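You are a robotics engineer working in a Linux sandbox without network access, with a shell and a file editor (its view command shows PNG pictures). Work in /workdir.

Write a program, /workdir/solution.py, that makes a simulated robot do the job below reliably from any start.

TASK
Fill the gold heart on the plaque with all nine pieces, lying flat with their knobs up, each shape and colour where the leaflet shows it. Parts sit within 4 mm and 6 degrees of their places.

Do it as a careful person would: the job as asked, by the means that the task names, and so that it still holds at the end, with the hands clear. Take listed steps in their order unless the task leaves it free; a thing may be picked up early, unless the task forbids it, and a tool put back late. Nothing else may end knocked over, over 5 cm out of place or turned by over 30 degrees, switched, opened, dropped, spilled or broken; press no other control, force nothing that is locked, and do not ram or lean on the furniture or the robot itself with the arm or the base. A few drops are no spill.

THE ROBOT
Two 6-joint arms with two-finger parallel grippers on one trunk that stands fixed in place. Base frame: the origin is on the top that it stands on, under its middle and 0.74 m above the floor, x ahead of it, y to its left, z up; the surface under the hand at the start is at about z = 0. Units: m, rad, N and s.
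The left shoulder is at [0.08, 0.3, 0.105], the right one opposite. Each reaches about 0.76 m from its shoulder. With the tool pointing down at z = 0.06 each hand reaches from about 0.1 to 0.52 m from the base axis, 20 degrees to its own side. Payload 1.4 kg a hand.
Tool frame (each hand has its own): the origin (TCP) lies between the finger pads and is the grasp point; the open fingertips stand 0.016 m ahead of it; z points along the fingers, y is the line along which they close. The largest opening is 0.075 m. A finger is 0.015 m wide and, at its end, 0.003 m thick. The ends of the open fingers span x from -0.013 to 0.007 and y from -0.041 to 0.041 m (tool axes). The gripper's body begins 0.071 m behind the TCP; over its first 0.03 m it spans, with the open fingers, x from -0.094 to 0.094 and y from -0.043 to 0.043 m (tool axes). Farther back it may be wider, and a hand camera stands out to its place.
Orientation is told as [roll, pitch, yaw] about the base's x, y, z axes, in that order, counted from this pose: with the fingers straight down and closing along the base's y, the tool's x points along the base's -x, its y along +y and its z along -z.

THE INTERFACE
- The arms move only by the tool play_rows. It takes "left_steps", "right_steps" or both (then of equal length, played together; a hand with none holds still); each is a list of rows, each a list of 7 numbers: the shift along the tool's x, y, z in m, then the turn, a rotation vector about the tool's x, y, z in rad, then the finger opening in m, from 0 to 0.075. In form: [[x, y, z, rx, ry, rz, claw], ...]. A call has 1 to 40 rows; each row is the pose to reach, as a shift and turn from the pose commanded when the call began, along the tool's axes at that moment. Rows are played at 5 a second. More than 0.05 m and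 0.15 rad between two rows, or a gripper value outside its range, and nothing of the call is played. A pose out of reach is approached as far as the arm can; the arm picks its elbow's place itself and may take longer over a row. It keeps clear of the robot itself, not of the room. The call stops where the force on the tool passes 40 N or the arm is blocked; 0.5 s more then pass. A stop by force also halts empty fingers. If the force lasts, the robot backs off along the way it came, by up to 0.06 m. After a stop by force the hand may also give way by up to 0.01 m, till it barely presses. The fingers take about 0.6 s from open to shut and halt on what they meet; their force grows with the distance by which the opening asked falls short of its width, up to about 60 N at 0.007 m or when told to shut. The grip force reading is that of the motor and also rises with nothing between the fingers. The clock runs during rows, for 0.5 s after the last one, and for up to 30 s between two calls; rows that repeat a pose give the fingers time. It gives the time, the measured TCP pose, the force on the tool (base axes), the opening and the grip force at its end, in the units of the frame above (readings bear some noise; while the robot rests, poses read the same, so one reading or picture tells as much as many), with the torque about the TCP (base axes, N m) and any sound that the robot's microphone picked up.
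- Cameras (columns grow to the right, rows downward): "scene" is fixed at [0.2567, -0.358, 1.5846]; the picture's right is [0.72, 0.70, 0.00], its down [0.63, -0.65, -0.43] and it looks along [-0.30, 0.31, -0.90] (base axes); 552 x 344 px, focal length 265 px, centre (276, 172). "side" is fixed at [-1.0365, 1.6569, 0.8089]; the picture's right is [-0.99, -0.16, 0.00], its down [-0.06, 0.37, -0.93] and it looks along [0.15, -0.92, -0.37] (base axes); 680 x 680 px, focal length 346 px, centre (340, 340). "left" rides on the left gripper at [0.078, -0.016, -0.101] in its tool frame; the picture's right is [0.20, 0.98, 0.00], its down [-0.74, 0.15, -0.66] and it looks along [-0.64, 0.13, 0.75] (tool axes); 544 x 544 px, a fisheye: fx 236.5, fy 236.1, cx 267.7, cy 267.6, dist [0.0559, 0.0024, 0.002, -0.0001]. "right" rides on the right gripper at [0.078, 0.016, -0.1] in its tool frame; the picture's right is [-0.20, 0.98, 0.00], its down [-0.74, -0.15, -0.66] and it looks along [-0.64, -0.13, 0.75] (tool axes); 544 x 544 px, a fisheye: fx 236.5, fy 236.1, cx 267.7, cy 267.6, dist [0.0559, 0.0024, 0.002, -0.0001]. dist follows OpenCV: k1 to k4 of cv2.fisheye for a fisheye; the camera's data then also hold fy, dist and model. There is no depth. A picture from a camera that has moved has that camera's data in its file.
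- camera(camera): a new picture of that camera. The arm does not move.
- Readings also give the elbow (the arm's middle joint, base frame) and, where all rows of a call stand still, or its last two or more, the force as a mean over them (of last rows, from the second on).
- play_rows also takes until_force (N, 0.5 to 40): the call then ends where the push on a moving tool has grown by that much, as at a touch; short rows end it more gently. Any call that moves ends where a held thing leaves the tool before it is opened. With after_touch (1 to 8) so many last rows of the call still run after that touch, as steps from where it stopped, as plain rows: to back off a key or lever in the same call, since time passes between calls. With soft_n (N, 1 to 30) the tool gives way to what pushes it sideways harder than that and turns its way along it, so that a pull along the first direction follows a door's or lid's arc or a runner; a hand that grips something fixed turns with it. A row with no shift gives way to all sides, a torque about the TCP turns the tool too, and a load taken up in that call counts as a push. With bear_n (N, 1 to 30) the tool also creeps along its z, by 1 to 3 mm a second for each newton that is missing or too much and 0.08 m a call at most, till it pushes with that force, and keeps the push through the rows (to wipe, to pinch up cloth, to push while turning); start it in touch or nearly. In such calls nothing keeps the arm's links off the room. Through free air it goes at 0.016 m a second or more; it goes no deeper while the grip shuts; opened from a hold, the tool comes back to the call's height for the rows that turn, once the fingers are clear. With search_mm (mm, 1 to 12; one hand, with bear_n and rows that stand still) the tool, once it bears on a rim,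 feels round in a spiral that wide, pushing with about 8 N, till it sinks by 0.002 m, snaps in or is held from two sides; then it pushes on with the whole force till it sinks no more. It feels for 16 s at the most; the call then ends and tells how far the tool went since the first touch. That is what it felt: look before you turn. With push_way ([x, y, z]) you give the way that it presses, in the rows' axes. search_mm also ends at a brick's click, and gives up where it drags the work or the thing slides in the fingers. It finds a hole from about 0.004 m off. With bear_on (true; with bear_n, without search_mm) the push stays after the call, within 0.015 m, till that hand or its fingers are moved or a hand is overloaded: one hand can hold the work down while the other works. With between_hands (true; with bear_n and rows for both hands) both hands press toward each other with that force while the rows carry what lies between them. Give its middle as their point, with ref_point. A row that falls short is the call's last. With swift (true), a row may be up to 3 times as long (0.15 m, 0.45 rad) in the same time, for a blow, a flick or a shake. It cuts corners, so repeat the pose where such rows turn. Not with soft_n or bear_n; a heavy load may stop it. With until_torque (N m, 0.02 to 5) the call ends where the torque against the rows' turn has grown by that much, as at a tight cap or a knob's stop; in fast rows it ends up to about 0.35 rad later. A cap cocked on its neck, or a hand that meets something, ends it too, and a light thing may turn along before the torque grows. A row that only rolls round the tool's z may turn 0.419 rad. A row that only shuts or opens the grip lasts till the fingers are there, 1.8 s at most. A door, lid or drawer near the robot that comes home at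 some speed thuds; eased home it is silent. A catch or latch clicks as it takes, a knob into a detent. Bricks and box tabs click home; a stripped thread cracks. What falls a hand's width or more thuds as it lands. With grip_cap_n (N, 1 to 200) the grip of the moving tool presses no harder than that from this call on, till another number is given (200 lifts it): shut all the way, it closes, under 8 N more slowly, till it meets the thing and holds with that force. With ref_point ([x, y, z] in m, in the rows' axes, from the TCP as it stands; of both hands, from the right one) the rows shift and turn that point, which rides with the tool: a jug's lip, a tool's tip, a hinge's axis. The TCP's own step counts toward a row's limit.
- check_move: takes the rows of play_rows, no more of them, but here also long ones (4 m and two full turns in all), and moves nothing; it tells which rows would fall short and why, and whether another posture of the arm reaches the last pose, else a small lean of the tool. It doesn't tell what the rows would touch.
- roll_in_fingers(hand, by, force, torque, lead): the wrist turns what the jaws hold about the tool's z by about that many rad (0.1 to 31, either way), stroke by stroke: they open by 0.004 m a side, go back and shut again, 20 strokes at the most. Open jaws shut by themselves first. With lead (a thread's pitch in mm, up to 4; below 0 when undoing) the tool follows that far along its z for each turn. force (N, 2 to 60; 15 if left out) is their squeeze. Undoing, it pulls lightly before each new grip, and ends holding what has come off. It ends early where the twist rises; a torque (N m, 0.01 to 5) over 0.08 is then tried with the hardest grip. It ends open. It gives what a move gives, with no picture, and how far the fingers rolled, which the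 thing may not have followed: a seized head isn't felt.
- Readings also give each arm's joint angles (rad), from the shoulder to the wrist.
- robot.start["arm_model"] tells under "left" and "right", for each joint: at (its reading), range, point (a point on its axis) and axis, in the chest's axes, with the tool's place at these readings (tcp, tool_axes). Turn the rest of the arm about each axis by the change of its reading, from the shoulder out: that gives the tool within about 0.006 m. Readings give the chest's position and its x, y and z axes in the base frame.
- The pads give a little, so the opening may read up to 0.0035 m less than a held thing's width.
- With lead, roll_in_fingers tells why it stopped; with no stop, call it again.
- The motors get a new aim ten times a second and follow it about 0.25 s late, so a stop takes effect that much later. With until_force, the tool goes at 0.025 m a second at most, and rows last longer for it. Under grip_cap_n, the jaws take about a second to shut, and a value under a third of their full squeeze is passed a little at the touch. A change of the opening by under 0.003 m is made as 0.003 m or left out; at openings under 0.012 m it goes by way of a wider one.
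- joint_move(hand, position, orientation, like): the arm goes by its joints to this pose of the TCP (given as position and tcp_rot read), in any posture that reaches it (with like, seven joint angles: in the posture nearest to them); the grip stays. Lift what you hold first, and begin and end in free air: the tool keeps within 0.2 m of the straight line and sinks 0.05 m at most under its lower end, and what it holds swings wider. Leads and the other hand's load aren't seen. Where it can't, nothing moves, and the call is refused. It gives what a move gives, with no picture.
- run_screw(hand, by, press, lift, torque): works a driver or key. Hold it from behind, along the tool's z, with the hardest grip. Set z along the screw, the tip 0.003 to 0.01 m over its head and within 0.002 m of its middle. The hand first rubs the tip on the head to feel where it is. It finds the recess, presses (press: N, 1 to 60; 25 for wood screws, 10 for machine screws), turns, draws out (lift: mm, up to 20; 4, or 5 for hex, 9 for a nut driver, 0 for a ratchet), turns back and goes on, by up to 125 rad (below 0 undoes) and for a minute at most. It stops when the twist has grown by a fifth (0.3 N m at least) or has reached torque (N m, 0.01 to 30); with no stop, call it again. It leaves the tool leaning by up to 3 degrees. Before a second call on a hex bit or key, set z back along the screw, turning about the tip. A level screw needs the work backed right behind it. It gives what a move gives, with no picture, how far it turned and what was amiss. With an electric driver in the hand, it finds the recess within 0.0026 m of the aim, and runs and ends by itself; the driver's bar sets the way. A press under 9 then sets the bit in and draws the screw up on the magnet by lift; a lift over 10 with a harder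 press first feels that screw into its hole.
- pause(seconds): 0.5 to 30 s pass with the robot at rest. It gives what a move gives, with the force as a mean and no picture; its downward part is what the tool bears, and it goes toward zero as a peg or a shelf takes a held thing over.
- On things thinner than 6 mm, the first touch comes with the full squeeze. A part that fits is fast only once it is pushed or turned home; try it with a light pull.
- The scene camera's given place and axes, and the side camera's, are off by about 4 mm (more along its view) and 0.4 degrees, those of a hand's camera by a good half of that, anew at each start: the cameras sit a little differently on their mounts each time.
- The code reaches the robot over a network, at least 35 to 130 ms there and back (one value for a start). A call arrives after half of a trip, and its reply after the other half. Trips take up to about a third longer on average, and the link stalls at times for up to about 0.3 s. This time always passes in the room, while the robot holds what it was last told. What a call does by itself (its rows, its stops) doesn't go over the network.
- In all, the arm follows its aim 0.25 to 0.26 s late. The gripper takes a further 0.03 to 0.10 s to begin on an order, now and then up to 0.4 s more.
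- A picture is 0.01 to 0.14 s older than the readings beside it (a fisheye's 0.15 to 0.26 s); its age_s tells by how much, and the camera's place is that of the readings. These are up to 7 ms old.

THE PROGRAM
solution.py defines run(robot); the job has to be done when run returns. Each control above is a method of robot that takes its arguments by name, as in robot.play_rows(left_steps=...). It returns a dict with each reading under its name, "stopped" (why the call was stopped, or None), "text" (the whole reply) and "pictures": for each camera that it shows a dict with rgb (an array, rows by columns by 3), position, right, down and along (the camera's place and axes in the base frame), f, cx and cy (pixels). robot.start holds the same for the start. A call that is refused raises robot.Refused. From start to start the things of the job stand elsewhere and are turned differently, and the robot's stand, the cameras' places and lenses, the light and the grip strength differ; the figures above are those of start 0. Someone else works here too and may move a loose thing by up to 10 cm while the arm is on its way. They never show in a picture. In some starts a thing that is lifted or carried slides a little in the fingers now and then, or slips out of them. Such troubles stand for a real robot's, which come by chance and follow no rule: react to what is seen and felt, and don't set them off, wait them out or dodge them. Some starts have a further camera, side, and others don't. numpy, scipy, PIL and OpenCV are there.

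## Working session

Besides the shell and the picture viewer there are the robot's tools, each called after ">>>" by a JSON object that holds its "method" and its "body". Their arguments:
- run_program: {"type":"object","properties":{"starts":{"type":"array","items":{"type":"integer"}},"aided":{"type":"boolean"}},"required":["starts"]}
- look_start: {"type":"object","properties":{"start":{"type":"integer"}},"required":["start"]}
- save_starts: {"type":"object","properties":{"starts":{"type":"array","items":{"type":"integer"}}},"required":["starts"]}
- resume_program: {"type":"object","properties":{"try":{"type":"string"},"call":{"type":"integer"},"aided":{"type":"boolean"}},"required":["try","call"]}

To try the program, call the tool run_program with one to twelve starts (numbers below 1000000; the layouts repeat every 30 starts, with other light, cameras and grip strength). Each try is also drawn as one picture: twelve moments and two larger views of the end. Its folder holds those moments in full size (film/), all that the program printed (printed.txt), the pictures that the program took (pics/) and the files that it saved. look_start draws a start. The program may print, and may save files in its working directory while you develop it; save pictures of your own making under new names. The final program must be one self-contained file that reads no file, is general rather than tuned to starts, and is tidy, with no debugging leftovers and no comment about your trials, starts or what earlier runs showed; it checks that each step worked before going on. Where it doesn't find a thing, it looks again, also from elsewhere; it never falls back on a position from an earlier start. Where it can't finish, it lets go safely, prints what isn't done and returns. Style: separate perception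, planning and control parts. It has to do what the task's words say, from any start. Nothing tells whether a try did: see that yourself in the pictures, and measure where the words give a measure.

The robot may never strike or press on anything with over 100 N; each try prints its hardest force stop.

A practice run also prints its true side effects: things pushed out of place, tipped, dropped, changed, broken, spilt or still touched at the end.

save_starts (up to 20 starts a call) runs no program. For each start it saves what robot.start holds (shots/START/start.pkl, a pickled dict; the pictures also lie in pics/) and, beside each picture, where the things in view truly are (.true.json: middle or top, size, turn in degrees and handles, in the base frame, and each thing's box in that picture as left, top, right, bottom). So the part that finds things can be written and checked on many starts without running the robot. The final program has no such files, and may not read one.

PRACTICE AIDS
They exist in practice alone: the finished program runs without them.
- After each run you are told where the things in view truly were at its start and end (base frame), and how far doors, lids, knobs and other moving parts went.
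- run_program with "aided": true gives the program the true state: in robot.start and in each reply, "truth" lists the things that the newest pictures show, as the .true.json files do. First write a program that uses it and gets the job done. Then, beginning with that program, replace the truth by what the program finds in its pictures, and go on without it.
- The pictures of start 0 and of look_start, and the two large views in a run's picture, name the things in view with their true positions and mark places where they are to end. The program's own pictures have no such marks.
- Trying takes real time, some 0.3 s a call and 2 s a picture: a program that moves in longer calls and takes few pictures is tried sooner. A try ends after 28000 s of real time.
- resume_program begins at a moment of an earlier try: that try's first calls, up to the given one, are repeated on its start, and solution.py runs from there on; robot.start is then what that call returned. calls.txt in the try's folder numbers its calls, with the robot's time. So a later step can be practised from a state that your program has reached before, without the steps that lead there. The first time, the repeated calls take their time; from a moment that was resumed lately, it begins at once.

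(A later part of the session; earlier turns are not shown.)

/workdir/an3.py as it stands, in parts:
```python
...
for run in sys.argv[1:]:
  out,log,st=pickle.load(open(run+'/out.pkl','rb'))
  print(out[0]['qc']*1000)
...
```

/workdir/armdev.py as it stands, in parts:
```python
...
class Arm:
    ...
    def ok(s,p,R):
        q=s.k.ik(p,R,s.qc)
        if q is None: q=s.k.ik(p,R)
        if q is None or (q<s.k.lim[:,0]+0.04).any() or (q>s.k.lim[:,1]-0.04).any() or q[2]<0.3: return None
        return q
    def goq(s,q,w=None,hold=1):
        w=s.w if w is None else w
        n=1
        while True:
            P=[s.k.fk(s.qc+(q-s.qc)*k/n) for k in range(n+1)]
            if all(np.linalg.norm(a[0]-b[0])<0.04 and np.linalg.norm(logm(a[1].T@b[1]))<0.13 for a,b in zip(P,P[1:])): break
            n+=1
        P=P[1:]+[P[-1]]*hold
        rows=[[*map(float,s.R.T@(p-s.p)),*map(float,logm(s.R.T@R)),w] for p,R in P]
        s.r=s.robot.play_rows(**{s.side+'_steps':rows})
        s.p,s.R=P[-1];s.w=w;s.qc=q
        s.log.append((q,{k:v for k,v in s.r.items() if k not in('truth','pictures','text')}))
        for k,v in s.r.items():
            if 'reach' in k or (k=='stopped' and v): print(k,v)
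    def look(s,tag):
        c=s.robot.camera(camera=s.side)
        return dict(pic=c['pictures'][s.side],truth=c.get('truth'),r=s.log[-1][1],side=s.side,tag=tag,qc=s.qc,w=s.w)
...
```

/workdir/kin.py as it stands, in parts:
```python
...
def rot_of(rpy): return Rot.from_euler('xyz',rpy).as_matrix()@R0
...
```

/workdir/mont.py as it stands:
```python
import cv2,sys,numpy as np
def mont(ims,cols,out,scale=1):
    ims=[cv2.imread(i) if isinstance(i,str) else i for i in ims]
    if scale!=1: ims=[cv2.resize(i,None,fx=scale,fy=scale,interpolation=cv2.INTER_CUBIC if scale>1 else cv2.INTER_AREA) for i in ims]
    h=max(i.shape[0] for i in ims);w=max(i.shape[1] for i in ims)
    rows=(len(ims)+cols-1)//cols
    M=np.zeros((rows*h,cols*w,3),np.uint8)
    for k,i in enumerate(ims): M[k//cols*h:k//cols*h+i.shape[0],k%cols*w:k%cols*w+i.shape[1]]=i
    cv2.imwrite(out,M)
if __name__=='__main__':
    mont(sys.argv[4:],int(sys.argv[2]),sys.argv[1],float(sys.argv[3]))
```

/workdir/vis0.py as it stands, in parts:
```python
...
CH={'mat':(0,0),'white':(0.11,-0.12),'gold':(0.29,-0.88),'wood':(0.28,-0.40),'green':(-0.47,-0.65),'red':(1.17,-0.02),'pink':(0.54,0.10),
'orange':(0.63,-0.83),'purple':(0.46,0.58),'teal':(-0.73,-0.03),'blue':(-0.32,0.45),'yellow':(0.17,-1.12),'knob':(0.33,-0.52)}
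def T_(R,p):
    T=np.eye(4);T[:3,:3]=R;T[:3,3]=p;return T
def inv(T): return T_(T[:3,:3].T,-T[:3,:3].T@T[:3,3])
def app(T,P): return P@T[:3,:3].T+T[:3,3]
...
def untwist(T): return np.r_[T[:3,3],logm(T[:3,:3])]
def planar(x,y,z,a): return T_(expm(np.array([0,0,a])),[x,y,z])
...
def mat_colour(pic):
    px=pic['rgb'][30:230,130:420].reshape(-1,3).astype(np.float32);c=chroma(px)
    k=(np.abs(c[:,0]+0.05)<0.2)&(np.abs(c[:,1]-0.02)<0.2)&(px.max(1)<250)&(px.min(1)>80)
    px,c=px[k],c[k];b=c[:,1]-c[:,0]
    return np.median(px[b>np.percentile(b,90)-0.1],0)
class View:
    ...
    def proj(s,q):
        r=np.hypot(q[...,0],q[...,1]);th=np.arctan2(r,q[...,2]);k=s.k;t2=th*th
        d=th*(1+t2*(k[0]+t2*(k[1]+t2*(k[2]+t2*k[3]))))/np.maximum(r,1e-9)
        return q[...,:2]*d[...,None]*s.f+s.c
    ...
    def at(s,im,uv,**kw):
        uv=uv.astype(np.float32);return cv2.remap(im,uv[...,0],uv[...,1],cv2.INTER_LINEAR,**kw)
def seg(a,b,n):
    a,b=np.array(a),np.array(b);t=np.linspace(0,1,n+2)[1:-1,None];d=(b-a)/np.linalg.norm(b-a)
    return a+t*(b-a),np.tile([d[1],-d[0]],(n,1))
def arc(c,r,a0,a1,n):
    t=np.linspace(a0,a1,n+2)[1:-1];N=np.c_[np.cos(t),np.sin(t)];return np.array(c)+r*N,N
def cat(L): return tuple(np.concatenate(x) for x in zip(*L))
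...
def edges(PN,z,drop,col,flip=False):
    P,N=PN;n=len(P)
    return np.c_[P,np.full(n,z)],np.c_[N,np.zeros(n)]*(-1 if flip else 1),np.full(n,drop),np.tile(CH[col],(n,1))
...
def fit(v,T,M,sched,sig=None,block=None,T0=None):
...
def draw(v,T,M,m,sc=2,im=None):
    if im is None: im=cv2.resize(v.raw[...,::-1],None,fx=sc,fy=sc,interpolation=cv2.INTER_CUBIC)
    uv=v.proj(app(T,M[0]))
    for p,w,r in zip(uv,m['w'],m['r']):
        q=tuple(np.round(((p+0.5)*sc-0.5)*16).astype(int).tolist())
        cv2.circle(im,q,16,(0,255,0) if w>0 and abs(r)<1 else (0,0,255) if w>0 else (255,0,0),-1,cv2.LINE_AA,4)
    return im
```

```bash
cd /workdir; cat > cal3.py <<'E'
import pickle,sys
from vis0 import *
from mont import mont
np.set_printoptions(precision=2,suppress=True,linewidth=200)
A=0.048;D=A/2**.5
def poly(V,e,n=14):
    V=np.array(V,float)*D;L=[]
    for a,b in zip(V,np.roll(V,-1,0)):
        k=int(np.linalg.norm(b-a)/0.0025)
        P,N=seg(a,b,k);L.append((P[1:-1]-e*N[1:-1],N[1:-1]))
    return cat(L)
def sector(c,a0,a1,e):
    c=np.array(c)*D;a0,a1=np.radians([a0,a1]);u=lambda a:np.array([np.cos(a),np.sin(a)])
    L=[seg(c,c+A*u(a0),19),arc(c,A,a0,a1,int(A*(a1-a0)/0.0025)),seg(c+A*u(a1),c,19)]
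    return cat([(P[1:-1]-e*N[1:-1],N[1:-1]) for P,N in L])
SH={'teal square':('p',[(0,0),(1,1),(0,2),(-1,1)]),'orange long':('p',[(1,1),(2,2),(0,4),(0,2)]),'purple slanted':('p',[(0,2),(0,4),(-1,3),(-1,1)]),
'yellow triangle':('p',[(-1,1),(-1,3),(-2,2)]),'pink quarter':('s',(-1,3),135,225),'red quarter':('s',(-1,3),45,135),'blue quarter':('s',(1,3),-45,45),'pink wedge':('s',(1,3),90,135),'green wedge':('s',(1,3),45,90)}
def dense(n):
    s=SH[n]
    if s[0]=='p': return np.array(s[1],float)*D
    t=np.radians(np.linspace(s[2],s[3],60));c=np.array(s[1])*D
    return np.r_[[c],c+A*np.c_[np.cos(t),np.sin(t)]]
def centroid(V):
    W=np.roll(V,-1,0);c=V[:,0]*W[:,1]-V[:,1]*W[:,0];return ((V+W)*c[:,None]).sum(0)/3/c.sum()
def outline(n,e):
    s=SH[n];P,N=poly(s[1],e) if s[0]=='p' else sector(*s[1:],e)
    return P-centroid(dense(n)),N
def seg_init(v,Tw,n):
    col=CH[n.split()[0]];g=(np.linalg.norm(v.ch-col,axis=2)<0.25).astype(np.float32)
    P,N=outline(n,0);Tc=inv(v.T)@Tw;best=None
    Dd=np.stack(np.meshgrid(np.arange(-0.03,0.031,0.0015),np.arange(-0.03,0.031,0.0015),[0]),-1).reshape(-1,1,3)
    for yaw in(-0.08,0,0.08):
        T=Tc@planar(0,0,0,yaw);z=np.full((len(P),1),0.005)
        sc=v.at(g,v.proj(app(T,np.c_[P-0.003*N,z]+Dd))).mean(1)-v.at(g,v.proj(app(T,np.c_[P+0.004*N,z]+Dd))).mean(1)
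        j=sc.argmax()
        if best is None or sc[j]>best[0]: best=(sc[j],T@planar(*Dd[j,0],0))
    return best[1]
if __name__=='__main__':
  ims=[];store=[]
  for run in sys.argv[1:]:
    out,log,st=pickle.load(open(run+'/out.pkl','rb'))
    tr={x['name']:x for x in st['truth']}
    for o in out:
        if o['tag']=='plaque': continue
        n=o['tag'][:-6];t=tr[o['tag']];V=dense(n);bb=(V.max(0)+V.min(0))/2
        Tw=planar(*t['centre'][:2],0.009,np.radians(t['yaw']))@planar(*(centroid(V)-bb),0,0)
        v=View(o['pic'],mat_colour(st['pictures'][o['side']]))
        M=edges(outline(n,0.0003),0.007,0.007,n.split()[0])
        T=seg_init(v,Tw,n)
        T,m=fit(v,T,M,[8,5,3,2],sig=[0.01,0.01,0.01,0.1,0.1,0.1])
        store.append((run,o['side'],n,T,v.raw,m['q']))
        print(run[-2:],n,round(m['q'],2),round(np.median(np.abs(m['r'][m['w']>0])),2),untwist(inv(Tw)@v.T@T)*[1e3,1e3,1e3,57,57,57])
        if len(ims)<24:
            im=draw(v,T,M,m,3)
            for z in(0.007,0.024):
                a=np.linspace(0,6.28,24);uv=v.proj(app(T,np.c_[0.0065*np.cos(a),0.0065*np.sin(a),z+0*a]))
                for p in uv: cv2.circle(im,tuple(np.round(((p+0.5)*3-0.5)*16).astype(int).tolist()),12,(255,255,255),-1,cv2.LINE_AA,4)
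            c=np.clip((v.proj(T[:3,3])*3).astype(int),200,1400);ims.append(im[c[1]-200:c[1]+200,c[0]-200:c[0]+200])
  mont(ims[::2],4,'v/a.png')
E
python3 cal3.py runs/006_start24 runs/006_start14
```

```text
24 teal square 1.0 0.07 [ 5.71  0.16 -0.39 -2.04 -1.5  -0.78]
24 teal square 1.0 0.05 [ 8.63 -2.16  2.53 -1.72 -2.19  0.78]
24 teal square 1.0 0.06 [11.31  1.64  1.78 -1.32 -2.05  0.79]
24 purple slanted 1.0 0.07 [ 5.09  2.6  -0.44 -0.15 -2.44 -1.26]
24 purple slanted 0.92 0.05 [ 5.62  1.36 -2.54 -0.79 -2.63 -0.16]
24 purple slanted 1.0 0.05 [ 9.31  1.36 -1.35 -0.55 -3.32  0.56]
24 pink quarter 1.0 0.06 [-2.47 -4.19 -1.41 -2.53  1.94 -1.79]
24 pink quarter 1.0 0.04 [-5.85 -3.34 -1.88 -2.25  2.82 -1.14]
24 pink quarter 1.0 0.06 [-2.84 -8.53  2.63 -2.48  2.03 -0.02]
24 blue quarter 1.0 0.05 [-3.28  0.47 -2.37 -1.77  1.54 -0.59]
24 blue quarter 0.89 0.05 [-3.12 -0.28 -2.39 -2.14  2.39  0.33]
24 blue quarter 1.0 0.06 [-5.2  -3.68 -3.39 -1.99  2.81  0.54]
24 green wedge 0.83 0.08 [ 1.13  3.65 -2.21  2.92 -2.24 -1.73]
24 green wedge 0.83 0.05 [ 4.61  1.24 -3.03  1.57 -0.42  0.35]
24 green wedge 0.89 0.07 [ 2.89  5.23  2.16  1.74 -2.68 -0.03]
24 orange long 1.0 0.06 [-0.35 -3.97  3.69 -1.91 -1.48 -1.84]
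24 orange long 1.0 0.05 [ 0.83 -6.13  1.16 -1.76  0.08 -0.38]
24 orange long 0.65 0.05 [ 5.11 -5.39 -0.    0.04 -0.03 -0.55]
24 yellow triangle 1.0 0.04 [ 4.35  4.11  3.06  1.12 -0.31 -2.38]
24 yellow triangle 0.88 0.06 [ 4.41  7.39  4.34  1.81 -0.77 -0.3 ]
24 yellow triangle 0.46 0.02 [ 3.29  9.29  0.17  0.31  0.35 -1.09]
24 pink wedge 1.0 0.04 [ 1.64 -5.66  2.58 -2.52 -0.56 -1.97]
24 pink wedge 0.94 0.06 [ 3.79 -8.93 -0.29 -2.35 -0.13 -0.64]
24 pink wedge 0.83 0.07 [ 5.81 -9.17  1.06 -0.05 -1.03 -0.04]
14 teal square 1.0 0.1 [-5.9   6.19 -3.05 -3.16 11.2   4.28]
14 teal square 1.0 0.07 [-11.78   3.36   0.69  -0.42  16.59   4.75]
14 teal square 1.0 0.08 [-10.39  -3.55  -6.29  -3.85  16.47   3.9 ]
14 purple slanted 1.0 0.05 [-4.09 -5.96 -1.95 -3.39  1.75  1.72]
14 purple slanted 1.0 0.09 [-2.57 -8.11 -0.38 -2.33  5.21  3.39]
14 purple slanted 0.92 0.05 [-2.1  -1.68 -4.33 -2.87  1.1   3.38]
14 pink quarter 1.0 0.06 [-13.43  -5.51  -1.    -3.12   1.76   1.39]
14 pink quarter 1.0 0.05 [-11.16  -7.9    0.75  -2.94   0.57   2.84]
14 pink quarter 1.0 0.08 [-6.68 -5.28 -1.79 -3.63  0.91  2.93]
14 blue quarter 0.97 0.07 [ 0.86 -8.47 -4.99 -2.78 -3.16  1.38]
14 blue quarter 0.89 0.06 [-0.3  -3.39 -5.7  -1.62 -2.47  2.54]
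14 blue quarter 0.92 0.06 [-2.78 -4.49 -3.78 -1.79 -1.45  2.28]
14 green wedge 0.79 0.05 [ 2.18  6.3  -4.71  4.06  0.41  1.48]
14 green wedge 0.81 0.05 [ 0.45  3.04 -1.33  3.44  0.04  2.73]
14 green wedge 0.83 0.07 [ 3.76  0.06 -2.96  2.36 -0.39  2.53]
14 orange long 1.0 0.05 [ 0.51 -1.05 -0.39 -1.12 -1.39 -1.69]
14 orange long 1.0 0.09 [ 2.91 -2.85 -0.45 -1.42 -0.6   0.08]
14 orange long 0.97 0.08 [ 4.77 -2.28 -0.91 -1.52 -0.98  0.12]
14 yellow triangle 0.88 0.04 [ 1.84 -2.3   1.03 -1.27 -0.18 -1.75]
14 yellow triangle 0.92 0.07 [ 0.35 -5.54  1.16 -1.48  0.49  0.81]
14 yellow triangle 0.86 0.07 [ 3.13 -7.77  0.73 -0.9   1.32  0.49]
14 red quarter 0.9 0.07 [ 1.16  2.69 -0.57  0.59 -0.62 -1.23]
14 red quarter 1.0 0.06 [ 3.97 -3.07 -0.48 -1.8  -1.02  0.75]
14 red quarter 1.0 0.05 [ 5.76 -0.05 -0.52 -1.86 -0.98  0.65]
14 pink wedge 0.85 0.09 [-1.32 -2.8   0.54 -0.24  0.79 -2.66]
14 pink wedge 0.87 0.05 [-4.77 -2.58 -0.81 -1.12  0.64 -1.37]
14 pink wedge 0.85 0.08 [-1.52 -3.89  0.07  0.3   1.53 -0.12]
```

View /workdir/v/a.png

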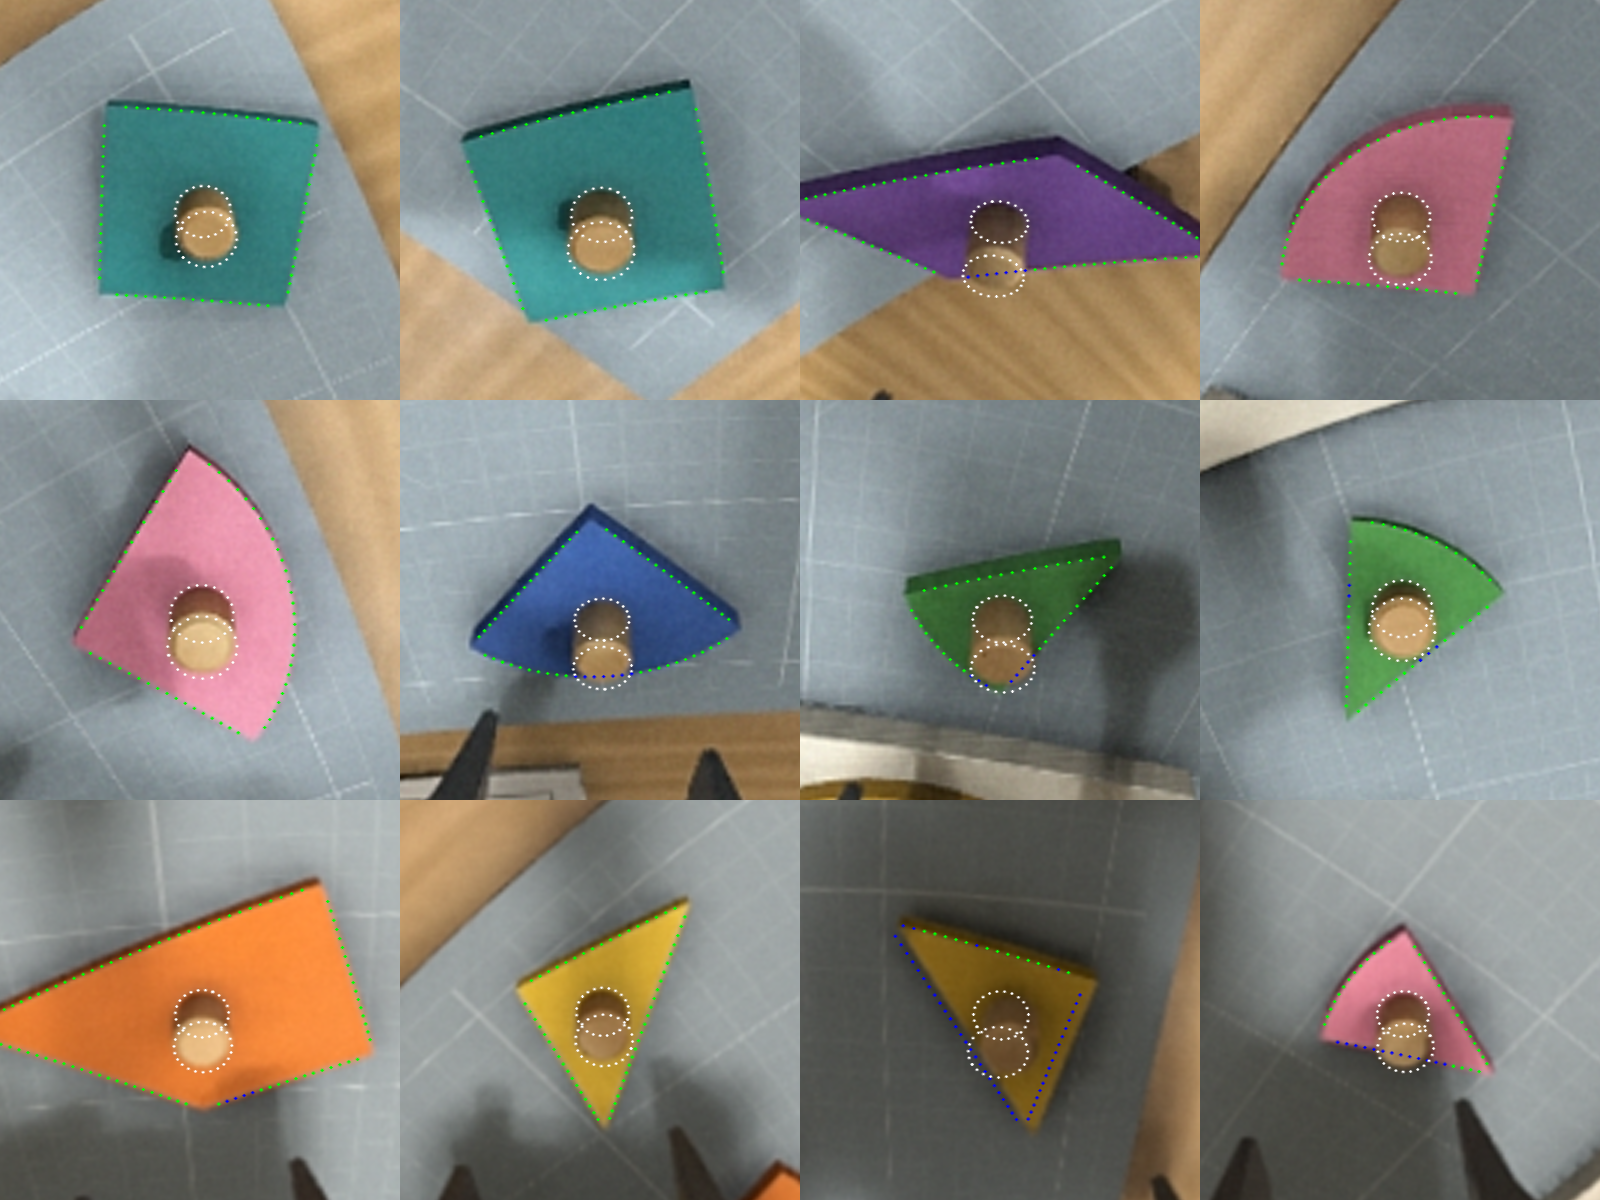

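```bash
cd /workdir; cat > body.py <<'E'
def run(robot):
    L=Arm(robot,'left');R=Arm(robot,'right')
    out=[]
    R.goq(R.ok(np.array([0.33,-0.12,0.15]),rot_of([0,-0.5,1.57])),w=0.075)
    for yaw,w in [(0,0.075),(0,0.0125),(-0.8,0.0125),(-1.57,0.0125),(-1.57,0.075),(0.8,0.0125),(1.2,0.0125)]:
        L.goq(L.ok(np.array([0.33,0.0,0.075]),rot_of([0,0,yaw])),w=w,hold=4)
        o=R.look('g');o['other']=L.log[-1][1];o['own']=L.look('g');out.append(o)
    L.goq(L.k.q0)
    for A in (L,R):
        A.goq(A.ok(np.array([0.3,0.3*(1 if A is L else -1),0.1]),rot_of([0,0.1,0])))
        for w in (0.075,0.05,0.03,0.02,0.0125,0.0):
            A.goq(A.qc,w=w,hold=6);out.append(A.look('w'))
    pickle.dump((out,L.log,robot.start),open('out.pkl','wb'))
E
cat kin.py armdev.py body.py > solution.py
```

```text
(no output)
```

>>> {"method": "run_program", "body": {"starts": [24], "aided": true}}

```text
start 24: the program ran to its end; ended at 49 s after 49 calls; force stops 0; side effects: none; picture: runs/010_start24/film.png
truly, at the start (base frame, m): heart plaque middle [0.339, 0.094, 0.019], turned -90.0 degrees; teal square piece middle [0.267, 0.438, 0.021], turned -80.0 degrees; orange long piece middle [0.346, -0.201, 0.021], turned 153.0 degrees; purple slanted piece middle [0.46, 0.465, 0.021], turned -117.0 degrees; yellow triangle piece middle [0.247, -0.182, 0.021], turned 33.0 degrees; red quarter piece middle [0.511, 0.034, 0.021], turned 62.0 degrees; pink quarter piece middle [0.248, 0.28, 0.021], turned -13.0 degrees; blue quarter piece middle [0.505, 0.296, 0.021], turned 0.0 degrees; green wedge piece middle [0.375, 0.247, 0.021], turned 161.0 degrees; pink wedge piece middle [0.359, -0.087, 0.021], turned 158.0 degrees; heart mosaic project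 board middle [0.384, 0.094, 0.005], turned -90.0 degrees; cardboard base middle [0.264, 0.586, 0.005], turned 92.0 degrees; heart mosaic leaflet middle [0.676, 0.072, 0.133], turned -91.0 degrees; caddy shell middle [0.412, 0.094, -0.261], turned -90.0 degrees; desk caddy project board middle [0.372, 0.094, -0.28], turned -90.0 degrees
truly, at the end (base frame, m): heart plaque middle [0.339, 0.094, 0.019], turned -90.0 degrees; teal square piece middle [0.267, 0.438, 0.021], turned -80.0 degrees; orange long piece middle [0.346, -0.201, 0.021], turned 153.0 degrees; purple slanted piece middle [0.46, 0.465, 0.021], turned -117.0 degrees; yellow triangle piece middle [0.247, -0.182, 0.021], turned 33.0 degrees; red quarter piece middle [0.511, 0.034, 0.021], turned 62.0 degrees; pink quarter piece middle [0.248, 0.28, 0.021], turned -13.0 degrees; blue quarter piece middle [0.505, 0.296, 0.021], turned 0.0 degrees; green wedge piece middle [0.375, 0.247, 0.021], turned 161.0 degrees; pink wedge piece middle [0.359, -0.087, 0.021], turned 158.0 degrees; heart mosaic project board middle [0.384, 0.094, 0.005], turned -90.0 degrees; caddy shell middle [0.412, 0.094, -0.261], turned -90.0 degrees; desk caddy project board middle [0.372, 0.094, -0.28], turned -90.0 degrees; heart mosaic leaflet middle [0.676, 0.072, 0.133], turned -91.0 degrees
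left hand out of reach, approached as far as the arm can row 2 (row 2: the arm would meet the other arm; short by 0.001 m and 0.14 rad)
left hand out of reach, approached as far as the arm can row 1 (row 1: the arm would meet the other arm; short by 0.001 m and 0.122 rad)
left hand out of reach, approached as far as the arm can row 1 (row 1: the arm would meet the other arm; short by 0.004 m and 0.105 rad)
left hand out of reach, approached as far as the arm can row 3 (row 3: joint 4 at its end (1 is at the shoulder); short by 0.016 m and 0.07 rad)
```

```bash
cd /workdir; cat > an4.py <<'E'
import pickle,sys
from vis0 import *
from mont import mont
out,log,st=pickle.load(open('runs/010_start24/out.pkl','rb'))
ims=[]
for o in out[:7]:
    v=View(o['pic'],np.ones(3)*170)
    Tt=T_(rot_of(o['other']['left_tcp_rot']),o['other']['left_position'])
    c=Tt[:3,3]+[0,0,0.04];d=c-v.T[:3,3];d[2]=0;d/=np.linalg.norm(d);r=np.cross(d,[0,0,1])
    a,b=np.meshgrid(np.linspace(-0.12,0.12,480),np.linspace(0.14,-0.08,440))
    P=c+a[...,None]*r+b[...,None]*[0,0,1]
    im=v.at(v.raw[...,::-1].copy(),v.proj(app(inv(v.T),P)))
    im=(255*(im/255.)**0.55).astype(np.uint8)
    for k in range(0,480,20): im[::4,k]=(0,0,255);im[min(k,439),::4]=(0,0,255)
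    ims.append(im)
ims.append(cv2.resize(out[0]['pic']['rgb'][...,::-1],(440,440)))
mont([ims[i] for i in(0,1,3,4,6,7)],3,'v/a.png')
print([(o['w'],o['r'][o['side']+'_gripper_width']) for o in out[7:]])
E
python3 an4.py
```

```text
[(0.075, 0.075), (0.05, 0.0499), (0.03, 0.0299), (0.02, 0.02), (0.0125, 0.0131), (0.0, 0.0), (0.075, 0.075), (0.05, 0.0499), (0.03, 0.0299), (0.02, 0.02), (0.0125, 0.0131), (0.0, 0.0)]
```

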